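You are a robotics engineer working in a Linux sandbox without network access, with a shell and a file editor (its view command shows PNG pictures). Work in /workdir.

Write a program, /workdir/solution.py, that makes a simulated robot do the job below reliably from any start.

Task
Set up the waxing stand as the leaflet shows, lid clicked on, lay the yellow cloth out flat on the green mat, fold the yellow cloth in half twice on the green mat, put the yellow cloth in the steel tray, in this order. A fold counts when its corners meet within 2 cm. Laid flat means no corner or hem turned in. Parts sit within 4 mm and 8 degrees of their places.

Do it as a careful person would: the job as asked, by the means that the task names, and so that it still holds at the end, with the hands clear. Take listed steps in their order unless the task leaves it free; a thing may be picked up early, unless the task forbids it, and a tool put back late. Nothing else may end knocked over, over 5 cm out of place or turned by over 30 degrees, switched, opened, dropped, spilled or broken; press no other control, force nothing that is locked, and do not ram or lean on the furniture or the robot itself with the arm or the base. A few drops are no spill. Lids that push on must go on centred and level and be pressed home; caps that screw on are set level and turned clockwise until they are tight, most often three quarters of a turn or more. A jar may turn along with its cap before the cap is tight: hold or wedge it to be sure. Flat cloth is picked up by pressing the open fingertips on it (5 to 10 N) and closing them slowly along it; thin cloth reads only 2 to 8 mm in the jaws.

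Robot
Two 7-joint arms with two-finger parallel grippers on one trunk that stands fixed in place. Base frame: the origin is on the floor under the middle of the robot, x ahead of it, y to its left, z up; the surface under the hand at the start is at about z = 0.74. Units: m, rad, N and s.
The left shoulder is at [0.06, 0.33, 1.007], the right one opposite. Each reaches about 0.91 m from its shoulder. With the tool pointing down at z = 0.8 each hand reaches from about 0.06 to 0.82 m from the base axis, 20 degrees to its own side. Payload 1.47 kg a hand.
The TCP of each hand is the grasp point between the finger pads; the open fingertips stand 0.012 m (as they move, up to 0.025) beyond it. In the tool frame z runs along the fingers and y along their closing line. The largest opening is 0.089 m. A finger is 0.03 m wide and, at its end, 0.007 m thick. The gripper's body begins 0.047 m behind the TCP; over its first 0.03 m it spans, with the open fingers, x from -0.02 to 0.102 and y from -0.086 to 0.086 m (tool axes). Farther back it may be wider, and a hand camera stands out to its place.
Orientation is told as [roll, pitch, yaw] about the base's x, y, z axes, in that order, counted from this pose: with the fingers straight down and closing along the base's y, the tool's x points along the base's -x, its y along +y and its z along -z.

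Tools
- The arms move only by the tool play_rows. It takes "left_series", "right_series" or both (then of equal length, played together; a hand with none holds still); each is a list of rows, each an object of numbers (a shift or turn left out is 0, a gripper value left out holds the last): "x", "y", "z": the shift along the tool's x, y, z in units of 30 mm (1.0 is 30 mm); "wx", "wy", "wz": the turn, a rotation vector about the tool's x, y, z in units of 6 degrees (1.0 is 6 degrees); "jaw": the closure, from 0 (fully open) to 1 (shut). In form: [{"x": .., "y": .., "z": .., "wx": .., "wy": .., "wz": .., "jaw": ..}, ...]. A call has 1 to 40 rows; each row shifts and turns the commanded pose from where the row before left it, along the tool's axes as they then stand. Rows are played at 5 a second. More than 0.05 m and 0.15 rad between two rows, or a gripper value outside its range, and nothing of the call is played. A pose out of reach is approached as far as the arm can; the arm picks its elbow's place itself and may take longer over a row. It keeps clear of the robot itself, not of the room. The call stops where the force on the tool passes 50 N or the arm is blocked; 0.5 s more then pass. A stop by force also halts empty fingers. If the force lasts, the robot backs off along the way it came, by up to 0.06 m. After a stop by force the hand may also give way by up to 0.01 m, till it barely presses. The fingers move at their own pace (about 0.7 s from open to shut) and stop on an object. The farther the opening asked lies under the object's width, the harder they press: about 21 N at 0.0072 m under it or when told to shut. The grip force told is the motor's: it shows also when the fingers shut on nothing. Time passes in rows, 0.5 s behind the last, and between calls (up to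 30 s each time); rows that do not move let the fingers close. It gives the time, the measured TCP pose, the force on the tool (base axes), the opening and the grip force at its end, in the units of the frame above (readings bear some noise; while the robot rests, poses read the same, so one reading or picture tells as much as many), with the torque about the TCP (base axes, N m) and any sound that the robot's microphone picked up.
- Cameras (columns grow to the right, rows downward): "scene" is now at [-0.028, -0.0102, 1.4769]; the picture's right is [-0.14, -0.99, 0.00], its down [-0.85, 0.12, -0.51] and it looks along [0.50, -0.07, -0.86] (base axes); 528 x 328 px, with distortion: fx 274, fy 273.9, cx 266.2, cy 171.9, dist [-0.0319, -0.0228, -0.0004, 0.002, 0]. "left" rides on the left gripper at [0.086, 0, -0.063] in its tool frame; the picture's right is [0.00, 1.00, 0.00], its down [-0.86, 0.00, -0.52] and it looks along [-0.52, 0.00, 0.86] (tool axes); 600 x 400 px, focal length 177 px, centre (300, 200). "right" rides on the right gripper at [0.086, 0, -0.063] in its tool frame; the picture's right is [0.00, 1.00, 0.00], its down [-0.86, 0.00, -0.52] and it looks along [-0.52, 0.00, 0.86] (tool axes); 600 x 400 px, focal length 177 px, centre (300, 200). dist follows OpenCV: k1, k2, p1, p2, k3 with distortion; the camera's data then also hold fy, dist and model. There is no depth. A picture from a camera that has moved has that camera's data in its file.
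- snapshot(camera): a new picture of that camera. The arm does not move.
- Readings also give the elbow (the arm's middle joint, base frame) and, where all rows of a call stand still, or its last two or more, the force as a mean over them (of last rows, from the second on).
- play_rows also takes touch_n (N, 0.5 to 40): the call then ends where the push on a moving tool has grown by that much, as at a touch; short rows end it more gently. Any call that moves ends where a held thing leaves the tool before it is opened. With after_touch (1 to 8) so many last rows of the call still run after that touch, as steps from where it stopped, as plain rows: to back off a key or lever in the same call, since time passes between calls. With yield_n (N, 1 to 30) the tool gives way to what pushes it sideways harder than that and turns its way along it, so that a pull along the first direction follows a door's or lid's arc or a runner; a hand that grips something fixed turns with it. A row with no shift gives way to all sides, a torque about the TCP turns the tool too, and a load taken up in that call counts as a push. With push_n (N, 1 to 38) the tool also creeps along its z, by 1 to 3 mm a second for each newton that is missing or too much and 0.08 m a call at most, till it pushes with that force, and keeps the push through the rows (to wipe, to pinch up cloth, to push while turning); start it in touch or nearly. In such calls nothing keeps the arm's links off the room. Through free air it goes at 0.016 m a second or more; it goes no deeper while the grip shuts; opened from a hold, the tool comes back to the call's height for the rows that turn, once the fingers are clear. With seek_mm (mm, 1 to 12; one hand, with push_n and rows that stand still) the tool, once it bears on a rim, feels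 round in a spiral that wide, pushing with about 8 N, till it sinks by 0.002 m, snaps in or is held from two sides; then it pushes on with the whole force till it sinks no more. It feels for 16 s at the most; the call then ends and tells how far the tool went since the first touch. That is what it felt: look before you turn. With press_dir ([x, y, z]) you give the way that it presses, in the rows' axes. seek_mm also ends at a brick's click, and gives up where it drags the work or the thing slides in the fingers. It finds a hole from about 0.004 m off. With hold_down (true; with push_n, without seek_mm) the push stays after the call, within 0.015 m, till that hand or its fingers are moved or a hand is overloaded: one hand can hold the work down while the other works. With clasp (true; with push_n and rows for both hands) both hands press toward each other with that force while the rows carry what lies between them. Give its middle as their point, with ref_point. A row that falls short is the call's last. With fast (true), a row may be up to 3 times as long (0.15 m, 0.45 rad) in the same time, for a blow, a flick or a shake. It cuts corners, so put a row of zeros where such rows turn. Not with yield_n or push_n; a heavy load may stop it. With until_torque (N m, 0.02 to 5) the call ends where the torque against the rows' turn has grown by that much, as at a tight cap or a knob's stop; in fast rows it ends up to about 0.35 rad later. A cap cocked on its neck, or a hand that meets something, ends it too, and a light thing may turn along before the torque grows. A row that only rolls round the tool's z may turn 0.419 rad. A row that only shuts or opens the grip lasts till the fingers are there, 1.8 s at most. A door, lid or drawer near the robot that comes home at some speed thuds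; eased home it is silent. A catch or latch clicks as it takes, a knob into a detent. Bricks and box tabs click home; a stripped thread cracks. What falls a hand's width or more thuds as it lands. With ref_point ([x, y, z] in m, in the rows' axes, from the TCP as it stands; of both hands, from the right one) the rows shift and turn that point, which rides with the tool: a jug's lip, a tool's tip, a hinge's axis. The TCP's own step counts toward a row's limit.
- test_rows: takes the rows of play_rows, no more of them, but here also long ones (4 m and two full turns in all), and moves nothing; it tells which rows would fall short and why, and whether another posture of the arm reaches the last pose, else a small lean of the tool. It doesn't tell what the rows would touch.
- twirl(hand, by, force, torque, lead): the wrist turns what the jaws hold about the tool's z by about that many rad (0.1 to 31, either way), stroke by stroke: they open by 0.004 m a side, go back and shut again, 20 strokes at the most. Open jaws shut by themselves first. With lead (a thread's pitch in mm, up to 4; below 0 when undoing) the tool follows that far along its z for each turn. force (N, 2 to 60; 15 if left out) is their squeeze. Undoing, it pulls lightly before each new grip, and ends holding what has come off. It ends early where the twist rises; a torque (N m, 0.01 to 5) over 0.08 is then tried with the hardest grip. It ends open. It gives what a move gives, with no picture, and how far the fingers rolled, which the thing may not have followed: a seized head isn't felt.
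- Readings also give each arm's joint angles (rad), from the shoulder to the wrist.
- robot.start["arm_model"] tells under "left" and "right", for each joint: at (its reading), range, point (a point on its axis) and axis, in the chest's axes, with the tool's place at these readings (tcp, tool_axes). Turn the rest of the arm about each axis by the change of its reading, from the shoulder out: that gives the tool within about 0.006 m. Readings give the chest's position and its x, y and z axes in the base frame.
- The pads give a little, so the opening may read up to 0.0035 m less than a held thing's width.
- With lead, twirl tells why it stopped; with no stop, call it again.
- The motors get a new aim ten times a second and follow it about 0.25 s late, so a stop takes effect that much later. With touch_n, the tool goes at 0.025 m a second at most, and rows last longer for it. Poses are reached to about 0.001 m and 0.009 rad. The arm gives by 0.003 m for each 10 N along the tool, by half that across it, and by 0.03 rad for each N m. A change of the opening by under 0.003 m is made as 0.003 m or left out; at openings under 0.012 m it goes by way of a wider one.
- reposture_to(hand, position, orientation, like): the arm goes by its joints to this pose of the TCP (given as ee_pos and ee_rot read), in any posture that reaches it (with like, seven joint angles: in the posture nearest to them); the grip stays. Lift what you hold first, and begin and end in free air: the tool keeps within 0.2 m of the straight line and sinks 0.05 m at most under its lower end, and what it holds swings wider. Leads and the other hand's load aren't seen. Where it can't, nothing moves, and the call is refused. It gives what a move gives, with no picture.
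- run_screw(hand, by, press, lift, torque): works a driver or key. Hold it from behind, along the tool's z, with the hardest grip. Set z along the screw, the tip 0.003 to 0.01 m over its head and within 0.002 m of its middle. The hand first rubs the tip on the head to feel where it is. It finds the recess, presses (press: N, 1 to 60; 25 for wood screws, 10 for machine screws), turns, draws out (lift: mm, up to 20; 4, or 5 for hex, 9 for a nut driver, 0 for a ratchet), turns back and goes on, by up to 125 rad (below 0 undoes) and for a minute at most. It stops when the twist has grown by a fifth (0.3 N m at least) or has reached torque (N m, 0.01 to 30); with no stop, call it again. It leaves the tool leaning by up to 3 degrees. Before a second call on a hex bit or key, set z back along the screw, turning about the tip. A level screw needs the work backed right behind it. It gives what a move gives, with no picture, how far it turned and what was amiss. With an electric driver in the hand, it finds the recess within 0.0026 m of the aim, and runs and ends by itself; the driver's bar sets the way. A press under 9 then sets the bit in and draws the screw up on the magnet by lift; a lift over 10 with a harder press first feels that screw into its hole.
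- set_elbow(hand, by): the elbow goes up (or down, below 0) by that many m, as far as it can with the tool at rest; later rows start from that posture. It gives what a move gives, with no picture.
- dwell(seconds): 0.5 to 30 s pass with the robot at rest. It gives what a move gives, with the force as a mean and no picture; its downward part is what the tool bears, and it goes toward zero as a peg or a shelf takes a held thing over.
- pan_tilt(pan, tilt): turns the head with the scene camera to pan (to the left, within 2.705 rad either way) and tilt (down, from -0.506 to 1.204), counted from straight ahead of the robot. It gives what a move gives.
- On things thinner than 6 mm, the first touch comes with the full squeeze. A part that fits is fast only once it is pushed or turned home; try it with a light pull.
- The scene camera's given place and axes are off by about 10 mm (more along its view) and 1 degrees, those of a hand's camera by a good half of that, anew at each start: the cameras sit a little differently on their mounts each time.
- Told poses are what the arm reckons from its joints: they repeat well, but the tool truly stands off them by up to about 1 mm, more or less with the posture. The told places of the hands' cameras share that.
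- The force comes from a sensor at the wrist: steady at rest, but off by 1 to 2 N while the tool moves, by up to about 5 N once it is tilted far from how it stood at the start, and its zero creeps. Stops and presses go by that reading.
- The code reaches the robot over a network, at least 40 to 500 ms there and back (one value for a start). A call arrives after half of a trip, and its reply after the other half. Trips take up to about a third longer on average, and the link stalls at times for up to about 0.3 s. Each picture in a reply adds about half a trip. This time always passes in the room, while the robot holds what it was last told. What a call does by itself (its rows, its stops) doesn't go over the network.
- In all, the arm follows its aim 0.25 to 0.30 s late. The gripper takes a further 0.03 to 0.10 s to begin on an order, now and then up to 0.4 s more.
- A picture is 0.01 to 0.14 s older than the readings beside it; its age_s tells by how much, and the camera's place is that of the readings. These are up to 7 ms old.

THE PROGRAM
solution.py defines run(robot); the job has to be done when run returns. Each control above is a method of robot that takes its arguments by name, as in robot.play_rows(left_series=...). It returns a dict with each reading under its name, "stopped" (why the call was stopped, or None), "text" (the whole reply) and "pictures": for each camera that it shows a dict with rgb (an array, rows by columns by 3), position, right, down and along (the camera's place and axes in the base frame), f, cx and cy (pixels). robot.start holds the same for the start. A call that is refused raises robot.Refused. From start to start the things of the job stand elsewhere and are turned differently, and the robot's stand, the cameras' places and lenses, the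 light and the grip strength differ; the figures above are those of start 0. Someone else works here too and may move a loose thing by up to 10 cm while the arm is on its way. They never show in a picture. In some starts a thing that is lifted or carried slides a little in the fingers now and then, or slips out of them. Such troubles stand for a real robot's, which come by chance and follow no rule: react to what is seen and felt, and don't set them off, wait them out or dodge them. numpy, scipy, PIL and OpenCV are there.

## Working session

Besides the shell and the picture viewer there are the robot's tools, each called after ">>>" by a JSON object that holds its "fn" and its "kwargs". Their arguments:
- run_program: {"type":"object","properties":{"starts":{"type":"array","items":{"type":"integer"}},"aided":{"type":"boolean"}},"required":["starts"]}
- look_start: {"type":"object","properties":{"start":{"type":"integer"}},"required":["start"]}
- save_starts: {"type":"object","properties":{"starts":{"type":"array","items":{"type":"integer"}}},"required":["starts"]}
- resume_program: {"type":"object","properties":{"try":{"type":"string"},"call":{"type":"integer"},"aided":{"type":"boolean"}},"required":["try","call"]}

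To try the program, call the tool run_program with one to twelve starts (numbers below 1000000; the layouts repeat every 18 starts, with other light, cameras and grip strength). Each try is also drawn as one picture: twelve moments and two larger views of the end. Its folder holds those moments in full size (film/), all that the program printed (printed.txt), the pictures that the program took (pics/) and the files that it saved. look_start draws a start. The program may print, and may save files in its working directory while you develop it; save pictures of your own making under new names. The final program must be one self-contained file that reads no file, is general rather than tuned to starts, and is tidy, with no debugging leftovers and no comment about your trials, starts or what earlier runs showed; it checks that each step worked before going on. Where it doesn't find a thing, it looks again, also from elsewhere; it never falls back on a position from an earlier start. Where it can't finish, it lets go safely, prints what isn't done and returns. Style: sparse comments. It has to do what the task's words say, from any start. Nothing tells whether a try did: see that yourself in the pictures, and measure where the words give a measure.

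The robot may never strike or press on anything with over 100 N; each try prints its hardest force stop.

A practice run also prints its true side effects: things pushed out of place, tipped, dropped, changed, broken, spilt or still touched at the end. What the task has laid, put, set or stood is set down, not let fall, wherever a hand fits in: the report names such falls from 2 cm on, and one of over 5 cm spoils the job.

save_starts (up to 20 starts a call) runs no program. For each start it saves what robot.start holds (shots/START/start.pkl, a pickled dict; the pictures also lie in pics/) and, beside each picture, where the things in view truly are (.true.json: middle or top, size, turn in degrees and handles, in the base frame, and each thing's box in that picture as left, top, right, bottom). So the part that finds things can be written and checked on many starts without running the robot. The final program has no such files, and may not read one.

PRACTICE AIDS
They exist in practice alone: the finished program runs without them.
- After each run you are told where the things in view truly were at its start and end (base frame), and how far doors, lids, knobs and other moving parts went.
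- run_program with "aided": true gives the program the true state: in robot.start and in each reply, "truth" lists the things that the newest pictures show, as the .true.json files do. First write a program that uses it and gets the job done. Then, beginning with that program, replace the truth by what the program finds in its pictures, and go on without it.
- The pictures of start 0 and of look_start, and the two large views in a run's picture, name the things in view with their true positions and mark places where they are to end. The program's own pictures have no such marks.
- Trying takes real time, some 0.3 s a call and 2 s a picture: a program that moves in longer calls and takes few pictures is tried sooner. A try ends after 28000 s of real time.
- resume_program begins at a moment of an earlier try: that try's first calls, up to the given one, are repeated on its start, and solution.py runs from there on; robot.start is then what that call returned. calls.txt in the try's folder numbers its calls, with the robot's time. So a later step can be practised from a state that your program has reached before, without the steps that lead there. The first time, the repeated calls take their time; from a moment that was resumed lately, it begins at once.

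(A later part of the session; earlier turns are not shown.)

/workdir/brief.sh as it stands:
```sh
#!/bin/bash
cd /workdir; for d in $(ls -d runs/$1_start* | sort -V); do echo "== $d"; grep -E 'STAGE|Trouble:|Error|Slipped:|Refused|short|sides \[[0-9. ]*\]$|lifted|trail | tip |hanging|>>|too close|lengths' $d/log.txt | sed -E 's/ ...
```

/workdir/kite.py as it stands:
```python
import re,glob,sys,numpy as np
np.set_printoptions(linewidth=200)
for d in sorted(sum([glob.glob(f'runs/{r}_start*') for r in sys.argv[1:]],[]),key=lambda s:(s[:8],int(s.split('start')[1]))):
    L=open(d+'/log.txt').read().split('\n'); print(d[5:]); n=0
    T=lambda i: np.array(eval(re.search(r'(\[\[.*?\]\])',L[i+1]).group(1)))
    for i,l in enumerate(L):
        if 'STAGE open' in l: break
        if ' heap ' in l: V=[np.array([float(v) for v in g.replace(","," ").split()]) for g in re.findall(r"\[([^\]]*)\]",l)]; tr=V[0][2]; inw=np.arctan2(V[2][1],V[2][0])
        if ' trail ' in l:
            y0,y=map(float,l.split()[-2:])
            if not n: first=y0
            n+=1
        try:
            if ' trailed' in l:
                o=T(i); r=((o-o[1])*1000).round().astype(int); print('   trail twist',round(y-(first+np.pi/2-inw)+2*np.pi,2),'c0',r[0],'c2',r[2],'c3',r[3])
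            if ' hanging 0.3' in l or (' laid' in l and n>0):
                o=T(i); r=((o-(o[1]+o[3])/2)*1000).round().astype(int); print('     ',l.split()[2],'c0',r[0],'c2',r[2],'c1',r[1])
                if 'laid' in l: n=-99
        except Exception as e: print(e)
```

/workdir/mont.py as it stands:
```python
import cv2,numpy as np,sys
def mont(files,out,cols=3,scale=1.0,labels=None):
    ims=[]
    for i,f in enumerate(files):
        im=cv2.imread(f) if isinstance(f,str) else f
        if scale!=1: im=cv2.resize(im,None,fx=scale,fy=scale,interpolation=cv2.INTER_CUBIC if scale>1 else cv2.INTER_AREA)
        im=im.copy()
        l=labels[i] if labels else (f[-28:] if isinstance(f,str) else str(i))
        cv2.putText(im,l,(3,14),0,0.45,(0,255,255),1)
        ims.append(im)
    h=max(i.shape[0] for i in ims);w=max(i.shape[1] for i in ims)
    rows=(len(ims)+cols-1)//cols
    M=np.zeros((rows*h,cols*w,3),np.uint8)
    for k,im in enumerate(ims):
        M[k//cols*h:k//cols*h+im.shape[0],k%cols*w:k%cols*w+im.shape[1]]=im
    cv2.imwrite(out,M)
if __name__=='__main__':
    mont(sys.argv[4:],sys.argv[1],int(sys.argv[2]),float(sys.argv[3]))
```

View /workdir/v/a.png

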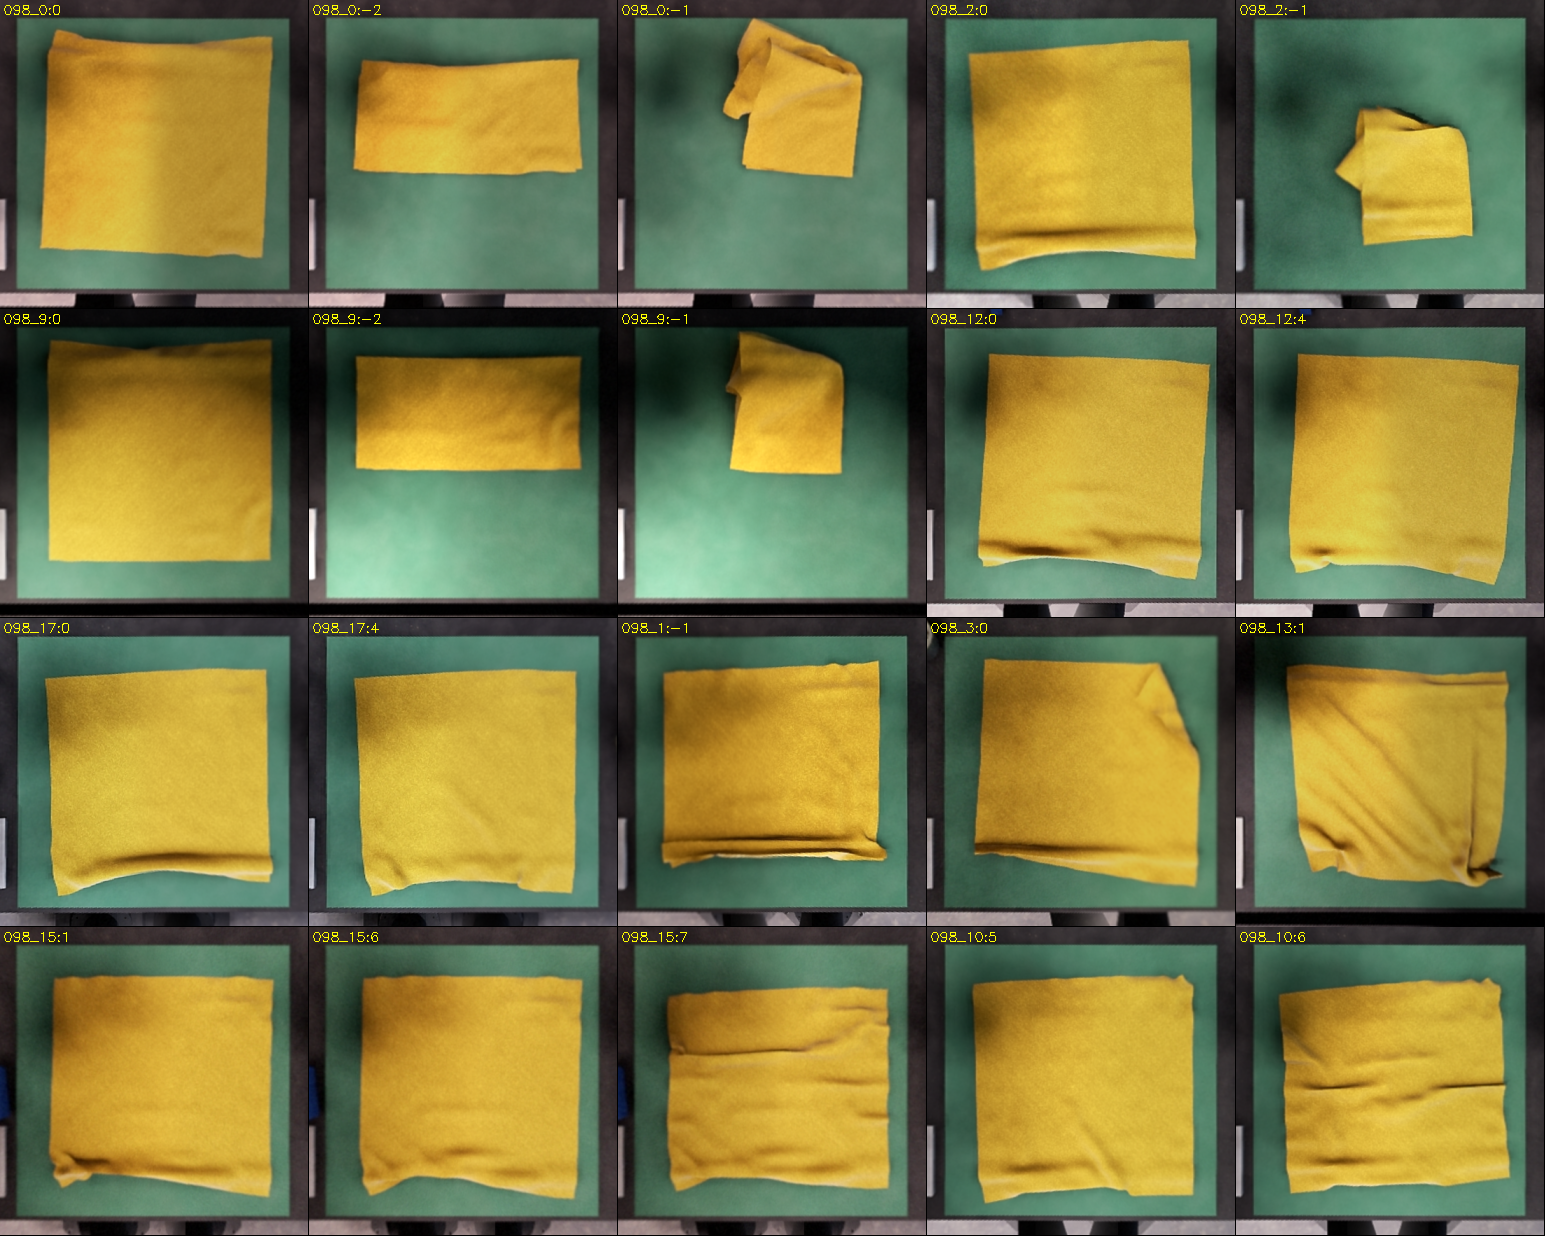

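```bash
cd /workdir && for s in 15 10; do echo == $s; awk '/STAGE iron/{n=NR} {L[NR]=$0} END{for(i=n-1;i<n+22;i++)print L[i]}' runs/098_start$s/log.txt | sed -E 's/d01 12 23 30 02 13//; s/array//g' | cut -c1-200; done; python3 kite.py 098 | cut -c1-100; grep -h 'hanging 0.[23]' runs/098_start{1,2,9,13,8}/log.txt | cut -c1-150
```

```text
== 15
 454.4 #223    TRUE  [[0.781, 0.135, 0.744], [0.47, 0.126, 0.744], [0.466, -0.165, 0.744], [0.779, -0.176, 0.744]] open 0.93 top 0.763  [311, 291, 313, 311, 435, 432]
 454.4 #223 STAGE iron open 0.93 [311, 291, 313, 311, 435, 432] xy  z [0, 0, 0, 0]
 461.6 #226   imbalance [ 0.65 -0.07] [(8.6), (10.3)]
 463.1 #227   imbalance [0.48 0.  ] [(7.2), (9.1)]
 464.7 #228   imbalance [0.73 0.  ] [(9.2), (9.0)]
 466.3 #229   imbalance [-0.22  0.21] [(8.4), (9.0)]
 474.3 #230 pinched [(([0.6318, 0.1258, 0.7693]), ([-0.01, -0.01]), 0.002), (([ 0.6257, -0.1566,  0.7685]), ([-0.,  0.]), 0.002)]
 475.9 #231 lifted [0.002, 0.002]
 475.9 #231    TRUE  [[0.757, 0.14, 0.744], [0.477, 0.129, 0.744], [0.48, -0.172, 0.744], [0.765, -0.172, 0.744]] open 0.85 top 0.766  [280, 301, 285, 312, 417, 417]
 475.9 #232   lengths left [122. 150.]
 475.9 #232    TRUE  [[0.757, 0.14, 0.744], [0.477, 0.129, 0.744], [0.48, -0.172, 0.744], [0.765, -0.172, 0.744]] open 0.85 top 0.766  [280, 301, 285, 312, 417, 417]
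 479.5 #234    TRUE down [[0.757, 0.14, 0.744], [0.477, 0.129, 0.744], [0.481, -0.172, 0.744], [0.765, -0.172, 0.744]] open 0.85 top 0.766  [280, 301, 284, 312, 417, 417]
 482.3 #235   imbalance [0.43 1.  ] [(8.3), (7.6)]
 483.8 #236   imbalance [0.46 0.37] [(8.4), (8.5)]
 485.4 #237   imbalance [0.83 0.33] [(6.9), (6.7)]
 487.0 #238   imbalance [0.38 0.24] [(7.2), (8.1)]
 488.5 #239   imbalance [0.44 0.26] [(8.4), (8.1)]
 527.0 #241    TRUE opened [[0.755, 0.14, 0.744], [0.477, 0.129, 0.744], [0.481, -0.172, 0.744], [0.765, -0.17, 0.744]] open 0.85 top 0.765  [278, 301, 284, 310, 415, 415]
 528.1 #242 STAGE missed fold_once
 533.8 #247 survey 0.887 True blunt [ 4.  9.  6. 10.] sides [311. 275. 301. 281.]
 533.8 #247    TRUE  [[0.755, 0.14, 0.744], [0.477, 0.129, 0.744], [0.481, -0.172, 0.744], [0.765, -0.17, 0.744]] open 0.85 top 0.765  [278, 301, 284, 310, 415, 415]
 533.8 #247 STAGE fold1 open 0.85 [278, 301, 284, 310, 415, 415] xy [278, 301, 284, 310, 415, 415] z [0, 0, 0, 0]
 541.0 #250   imbalance [ 0.28 -0.27] [(8.4), (9.9)]
== 10
 483.3 #229    TRUE  [[0.371, -0.166, 0.744], [0.676, -0.153, 0.744], [0.672, 0.149, 0.744], [0.36, 0.131, 0.745]] open 0.95 top 0.759  [305, 302, 313, 297, 436, 425]
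 483.3 #229 STAGE iron open 0.95 [305, 302, 313, 297, 436, 425] xy  z [0, 0, 0, 1]
 483.3 #229 short [ 2. 11. 13.  1.  4.] 1
 490.3 #232   imbalance [ 0.14 -0.47] [(8.1), (9.7)]
 491.9 #233   imbalance [ 0.04 -0.32] [(9.5), (10.1)]
 493.4 #234   imbalance [ 0.21 -0.08] [(9.4), (8.8)]
 501.3 #235 pinched [(([0.5178, 0.13  , 0.7695]), ([ 0., -0.]), 0.002), (([ 0.5245, -0.1487,  0.7688]), ([-0.  ,  0.01]), 0.002)]
 502.7 #236 lifted [0.002, 0.002]
 502.7 #236    TRUE  [[0.396, -0.178, 0.744], [0.674, -0.154, 0.744], [0.657, 0.153, 0.744], [0.373, 0.135, 0.746]] open 0.9 top 0.764  [279, 307, 285, 314, 422, 417]
 502.7 #237   lengths left [138. 145.]
 502.7 #237    TRUE  [[0.396, -0.178, 0.744], [0.674, -0.154, 0.744], [0.657, 0.153, 0.744], [0.373, 0.135, 0.746]] open 0.9 top 0.764  [279, 307, 285, 314, 422, 417]
 502.7 #238   lengths right [162. 128.]
 502.7 #238    TRUE  [[0.396, -0.178, 0.744], [0.674, -0.154, 0.744], [0.657, 0.153, 0.744], [0.373, 0.135, 0.746]] open 0.9 top 0.764  [279, 307, 285, 314, 422, 417]
 506.5 #240    TRUE down [[0.396, -0.178, 0.744], [0.674, -0.154, 0.744], [0.657, 0.153, 0.744], [0.374, 0.136, 0.746]] open 0.89 top 0.757  [279, 307, 284, 315, 422, 417]
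 509.4 #241   imbalance [-0.5  -0.66] [(8.0), (8.4)]
 510.9 #242   imbalance [-0.19 -0.33] [(8.4), (7.5)]
 512.4 #243   imbalance [-0.38  0.29] [(8.3), (7.3)]
 514.0 #244   imbalance [-0.76 -0.31] [(6.4), (7.6)]
 515.5 #245   imbalance [-0.21 -0.25] [(8.4), (7.3)]
 520.2 #247    TRUE opened [[0.397, -0.177, 0.744], [0.672, -0.151, 0.744], [0.657, 0.153, 0.744], [0.374, 0.136, 0.745]] open 0.89 top 0.766  [276, 304, 284, 314, 420, 414]
 521.3 #248    >> play_rows ['stopped in row 2 (left hand): the held thing left the tool; the commanded pose is now the measured one']
 521.3 #248 STAGE missed fold_once
 526.7 #253 survey 0.918 True blunt [8. 4. 9. 4.] sides [312. 281. 310. 273.]
098_start0
   trail twist 4.53 c0 [-145 -126    0] c2 [-101  -78    4] c3 [-137 -317   46]
   trail twist 0.8 c0 [ 149 -126    0] c2 [  17 -134    0] c3 [  88 -363   51]
      hanging c0 [  19   21 -116] c2 [  10  -28 -180] c1 [-10 195  -1]
      laid c0 [118  16 -37] c2 [176 -40 -36] c1 [-11 196  -3]
098_start1
   trail twist 4.53 c0 [   7 -166    7] c2 [ 48 -63   0] c3 [  -4 -311   41]
      hanging c0 [  49  -48 -142] c2 [ 61  68 -27] c1 [ 17 174  11]
      laid c0 [-91 -52 -32] c2 [ 27  68 -35] c1 [ 17 171  11]
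098_start2
   trail twist 4.54 c0 [ -71 -139    0] c2 [-48 -79   0] c3 [ -89 -320   38]
      hanging c0 [  41  -34 -127] c2 [   1  -25 -189] c1 [ 17 164   4]
      laid c0 [-87 -32 -28] c2 [-196  -46  -28] c1 [ 17 165   4]
098_start3
   trail twist 4.53 c0 [  35 -158    8] c2 [ 72 -58   0] c3 [  34 -302   38]
   trail twist 0.8 c0 [-78 -92 -11] c2 [-109 -105  -14] c3 [ -97 -359   24]
   trail twist 3.98 c0 [  36 -142   -2] c2 [180 -65   2] c3 [  60 -269   41]
   trail twist 1.4 c0 [-116 -150    0] c2 [ -21 -131   -4] c3 [  -1 -333   54]
      hanging c0 [-112  -29 -139] c2 [  12  -18 -173] c1 [-20 188   5]
      laid c0 [-209  -40  -34] c2 [-155  -19  -44] c1 [-21 188   1]
098_start8
   trail twist 4.53 c0 [  51 -161    2] c2 [ 83 -58   0] c3 [  38 -303   35]
   trail twist 0.8 c0 [-92 -92  -1] c2 [-91 -91 -13] c3 [ -97 -346   20]
   trail twist 3.98 c0 [  53 -153    3] c2 [101 -49   1] c3 [  66 -266   43]
   trail twist 1.4 c0 [-145  -84   36] c2 [-94 -80  -4] c3 [ -72 -303   35]
   trail twist 4.78 c0 [  79 -146    3] c2 [106 -54   0] c3 [  61 -307   35]
      hanging c0 [  49  -21 -130] c2 [ 56 104   0] c1 [  0 158   5]
      laid c0 [-90 -28 -14] c2 [ 49 104 -10] c1 [  1 154   7]
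098_start9
   trail twist 4.53 c0 [  36 -140   -3] c2 [ 55 -65  -2] c3 [  29 -308   34]
      hanging c0 [  53  -54 -157] c2 [ 62  67 -50] c1 [ 11 170  11]
      laid c0 [197 -64 -33] c2 [116  56 -33] c1 [ 11 168  13]
098_start10
   trail twist 4.53 c0 [  43 -142   -5] c2 [ 68 -55  -1] c3 [  45 -299   36]
   trail twist 0.79 c0 [-243 -137  -14] c2 [-112 -114  -15] c3 [-113 -361   22]
   trail twist 3.98 c0 [  96 -132    0] c2 [  2 -80   0] c3 [ -25 -285   49]
      hanging c0 [  55  -56 -135] c2 [   0  -30 -184] c1 [ 15 162   7]
      laid c0 [-91 -52 -35] c2 [-184  -54  -35] c1 [ 16 160   8]
098_start11
   trail twist 4.53 c0 [  29 -140   -3] c2 [ 55 -58   1] c3 [  32 -308   39]
   trail twist 0.79 c0 [-230 -115  -13] c2 [-111  -99  -13] c3 [-119 -349   21]
   trail twist 3.98 c0 [  54 -125   13] c2 [ 38 -76  17] c3 [ -55 -301   40]
      hanging c0 [  85  -46 -123] c2 [   7  -27 -176] c1 [  7 168   9]
      laid c0 [-70 -39 -37] c2 [-174  -48  -37] c1 [  8 167   7]
098_start12
   trail twist 4.52 c0 [-112 -133   -2] c2 [-149  -79   11] c3 [-130 -304   38]
      hanging c0 [  39  -45 -140] c2 [ -16  -24 -178] c1 [ 14 173   9]
      laid c0 [-96 -45 -32] c2 [-182  -40  -31] c1 [ 14 170  10]
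098_start13
   trail twist 4.53 c0 [ -90 -140   -1] c2 [-66 -79   8] c3 [-100 -313   39]
      hanging c0 [  30  -76 -159] c2 [  -6   -4 -164] c1 [ 13 174  12]
      laid c0 [200 -45 -40] c2 [165   1 -40] c1 [ 18 165  15]
098_start15
   trail twist 4.54 c0 [  52 -153   -1] c2 [101 -85   1] c3 [   6 -317   49]
      hanging c0 [  56  -42 -143] c2 [ 95  12 -93] c1 [ 14 182   8]
      laid c0 [-63 -44 -42] c2 [ -3  -4 -42] c1 [ 12 178   9]
098_start17
   trail twist 4.53 c0 [ -57 -140   -1] c2 [ 15 -85  -1] c3 [ -78 -319   38]
      hanging c0 [  43  -44 -132] c2 [  10  -11 -183] c1 [ 12 165   9]
      laid c0 [-96 -41 -30] c2 [-186  -37  -30] c1 [ 15 164  10]
 107.1 #42 hanging 0.321 room 0.068 0.1 [(0.2), (0.5), (0.6), (0.5), (0.8), (1.4)]
 297.6 #125 hanging 0.348 room 0.153 0.2 [(-0.2), (0.1), (0.8), (1.2), (2.2)]
 358.7 #151 hanging 0.292 room 0.016 -0.1 [(0.1), (0.0), (-0.2), (-0.1), (-0.2)]
  90.0 #41 hanging 0.317 room 0.081 -0.2 [(0.4), (0.5), (0.8), (1.2)]
 133.2 #62 hanging 0.292 room 0.021 -0.3 [(0.2), (0.0), (-0.1), (-0.0)]
  83.7 #38 hanging 0.325 room 0.098 0.0 [(0.0), (0.3), (0.2), (0.3), (0.8), (1.3)]
 126.8 #60 hanging 0.292 room 0.025 0.0 [(-0.0), (0.0), (0.0), (0.2)]
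  92.9 #37 hanging 0.326 room 0.112 -0.0 [(0.1), (0.2), (0.6), (1.1), (1.4)]
 296.6 #133 hanging 0.321 room 0.13 -0.2 [(0.1), (0.4), (0.5), (0.7), (1.4)]
 351.9 #158 hanging 0.292 room 0.02 -0.2 [(0.1), (0.2), (0.3), (0.6)]
 178.0 #74 hanging 0.3 room 0.066 -0.0 [(0.1), (0.4), (0.8), (1.4)]
 377.3 #159 hanging 0.303 room 0.039 0.0 [(0.0), (0.2), (0.4), (0.5), (1.3)]
```

```bash
cd /workdir && python3 kite.py 097 | cut -c1-100; python3 tv.py 6 0.62 0.13 tip 0 098; cp v/a.png v/b.png; python3 tv.py 6 0.62 0.13 tip 0 097;  python3 -c "
import cv2,numpy as np
a=cv2.imread('v/a.png');b=cv2.imread('v/b.png');cv2.imwrite('v/a.png',np.vstack([b,a]))"
```

```text
097_start0
   trail twist 4.55 c0 [  -3 -160    0] c2 [ 14 -77   0] c3 [ -40 -317   39]
   trail twist 3.95 c0 [  11 -149   -2] c2 [ 38 -76   0] c3 [  -3 -288   46]
   trail twist 1.41 c0 [-182 -135    0] c2 [ -46 -106    5] c3 [ -17 -335   53]
097_start1
   trail twist 1.4 c0 [ -57 -100    4] c2 [ -44 -112    0] c3 [ -45 -355   37]
   trail twist 4.54 c0 [ -19 -140    1] c2 [ 22 -81   0] c3 [ -35 -318   37]
   trail twist 1.4 c0 [-230 -139   12] c2 [ -73 -148   -3] c3 [ -55 -352   37]
097_start2
   trail twist 5.14 c0 [  32 -120  -17] c2 [-72 -81 -24] c3 [ -28 -330   15]
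   trail twist 4.54 c0 [  52 -131  -10] c2 [ -8 -86 -14] c3 [  16 -316   25]
   trail twist 0.8 c0 [ 131 -125    0] c2 [  46 -122    0] c3 [  52 -385   42]
097_start3
   trail twist 2.2 c0 [ -63 -148    3] c2 [  18 -123    0] c3 [  45 -321   45]
   trail twist 1.4 c0 [ -50 -140    1] c2 [  -7 -128   -1] c3 [  46 -374   50]
   trail twist 4.54 c0 [  66 -133    0] c2 [124 -73   3] c3 [  26 -306   38]
097_start8
   trail twist 4.55 c0 [ -66 -140    2] c2 [  1 -82   2] c3 [ -79 -318   38]
   trail twist 3.95 c0 [ -32 -155   -4] c2 [ 69 -82   1] c3 [ -18 -289   45]
   trail twist 1.4 c0 [-232 -145    0] c2 [-144 -129    0] c3 [ -88 -356   36]
097_start9
   trail twist 1.39 c0 [  14 -133   17] c2 [  -2 -102    0] c3 [  31 -336   49]
   trail twist 4.54 c0 [ -41 -162   -3] c2 [-67 -81  17] c3 [ -72 -322   40]
   trail twist 1.39 c0 [ -21 -143    0] c2 [ 76 -94   7] c3 [  61 -330   51]
097_start10
   trail twist 5.14 c0 [ -69 -148   -1] c2 [-132  -93   -1] c3 [ -80 -346   35]
   trail twist 4.54 c0 [ -31 -147   -1] c2 [-38 -72   6] c3 [ -38 -315   36]
   trail twist 0.8 c0 [  -8 -108   20] c2 [  -5 -121    0] c3 [ -23 -381   44]
097_start11
   trail twist 2.19 c0 [ -78 -128   -6] c2 [  -3 -119    3] c3 [  65 -299   41]
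   trail twist 1.39 c0 [ -81 -102    7] c2 [-107 -118    0] c3 [ -61 -356   35]
   trail twist 4.53 c0 [-105 -130   -5] c2 [-49 -88  11] c3 [-106 -310   30]
097_start12
   trail twist 4.55 c0 [   4 -133    0] c2 [ -4 -80   0] c3 [ -47 -318   45]
   trail twist 3.95 c0 [  12 -134   -2] c2 [ 33 -76  -2] c3 [ -11 -285   46]
   trail twist 1.4 c0 [ -77 -153    0] c2 [ -10 -153   10] c3 [  18 -361   33]
097_start13
   trail twist 1.4 c0 [-76 -92   4] c2 [-49 -92   0] c3 [ -39 -324   47]
   trail twist 4.54 c0 [  46 -146   -1] c2 [ 46 -73   9] c3 [  13 -306   37]
   trail twist 1.4 c0 [-86 -96   4] c2 [-53 -96  -1] c3 [ -43 -326   52]
097_start15
   trail twist 5.15 c0 [-101 -129    0] c2 [-182 -102    0] c3 [-122 -350   50]
   trail twist 4.55 c0 [ -24 -135   -2] c2 [-35 -87  -2] c3 [ -59 -333   50]
   trail twist 0.8 c0 [  57 -131   24] c2 [ -97 -147    0] c3 [   2 -383   48]
097_start17
   trail twist 2.2 c0 [ -20 -138    0] c2 [  91 -134    0] c3 [  94 -314   60]
   trail twist 1.4 c0 [ -30 -141    0] c2 [  23 -135    0] c3 [  71 -369   58]
   trail twist 4.54 c0 [  99 -128   -9] c2 [ 83 -77  -4] c3 [   4 -305   31]
```

View /workdir/v/a.png

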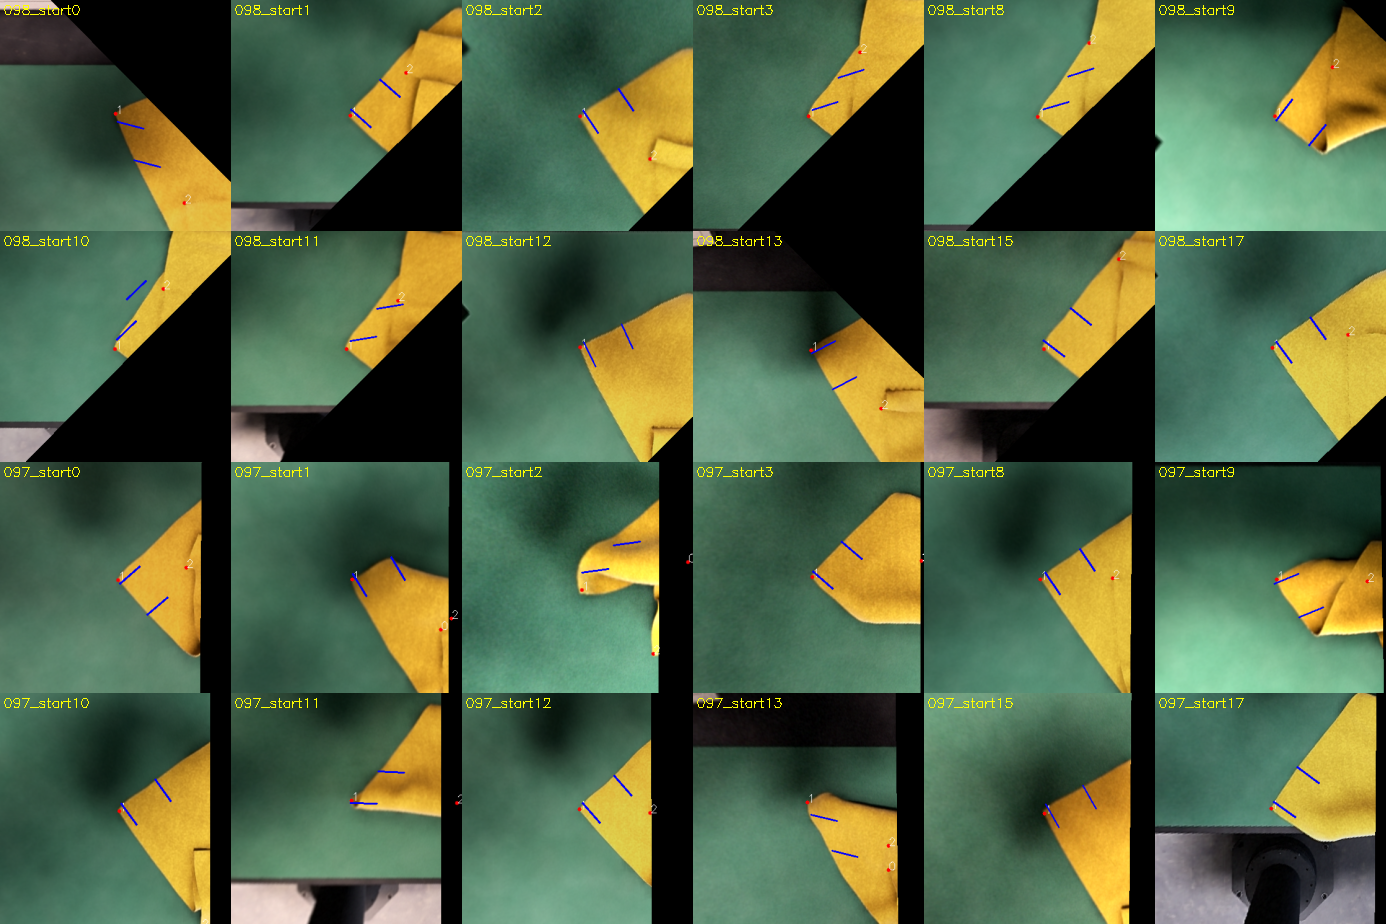

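```bash
cd /workdir; ls; ls dev; wc -l dev/*.py; cat mk.sh
```

```text
__pycache__
at.py
brief.sh
crop.py
dev
flap.py
kite.py
last.sh
lg.sh
m1.py
m2.py
m3.py
mk.sh
mont.py
pics
pinchstat.py
pk.py
pp.py
pr.sh
ps2.py
runs
shots
solution.py
sr.py
st.sh
start0
sv.py
sv.sh
tv.py
undef.py
v
base0.py
cal29.py
cam.py
cloth.py
cloth_v1.py
cloth_v2.py
cloth_v3.py
cloth_v4.py
cloth_v5.py
cloth_v6.py
dbg.py
lay.py
log.py
motion.py
mounts.pkl
off.py
run_cloth.py
run_flat.py
run_spread.py
run_stand.py
run_tail.py
run_var.py
run_x.py
site.py
stand.py
sum.py
t_cal.py
t_over.py
t_parts.py
t_tray.py
variant
vision.py
    77 dev/base0.py
    21 dev/cal29.py
     6 dev/cam.py
   686 dev/cloth.py
   452 dev/cloth_v1.py
   521 dev/cloth_v2.py
   548 dev/cloth_v3.py
   553 dev/cloth_v4.py
   637 dev/cloth_v5.py
   656 dev/cloth_v6.py
   121 dev/dbg.py
    13 dev/lay.py
   103 dev/log.py
   224 dev/motion.py
    16 dev/off.py
    11 dev/run_cloth.py
    10 dev/run_flat.py
    23 dev/run_spread.py
     7 dev/run_stand.py
    20 dev/run_tail.py
     6 dev/run_var.py
     6 dev/run_x.py
   180 dev/site.py
   314 dev/stand.py
    17 dev/sum.py
    38 dev/t_cal.py
    21 dev/t_over.py
    22 dev/t_parts.py
    17 dev/t_tray.py
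   232 dev/vision.py
  5558 total
#!/bin/bash
cd /workdir; cat dev/motion.py dev/vision.py dev/site.py dev/stand.py $(ls dev/cloth.py 2>/dev/null) dev/log.py > solution.py; cat >> solution.py
python3 -m py_compile solution.py
```

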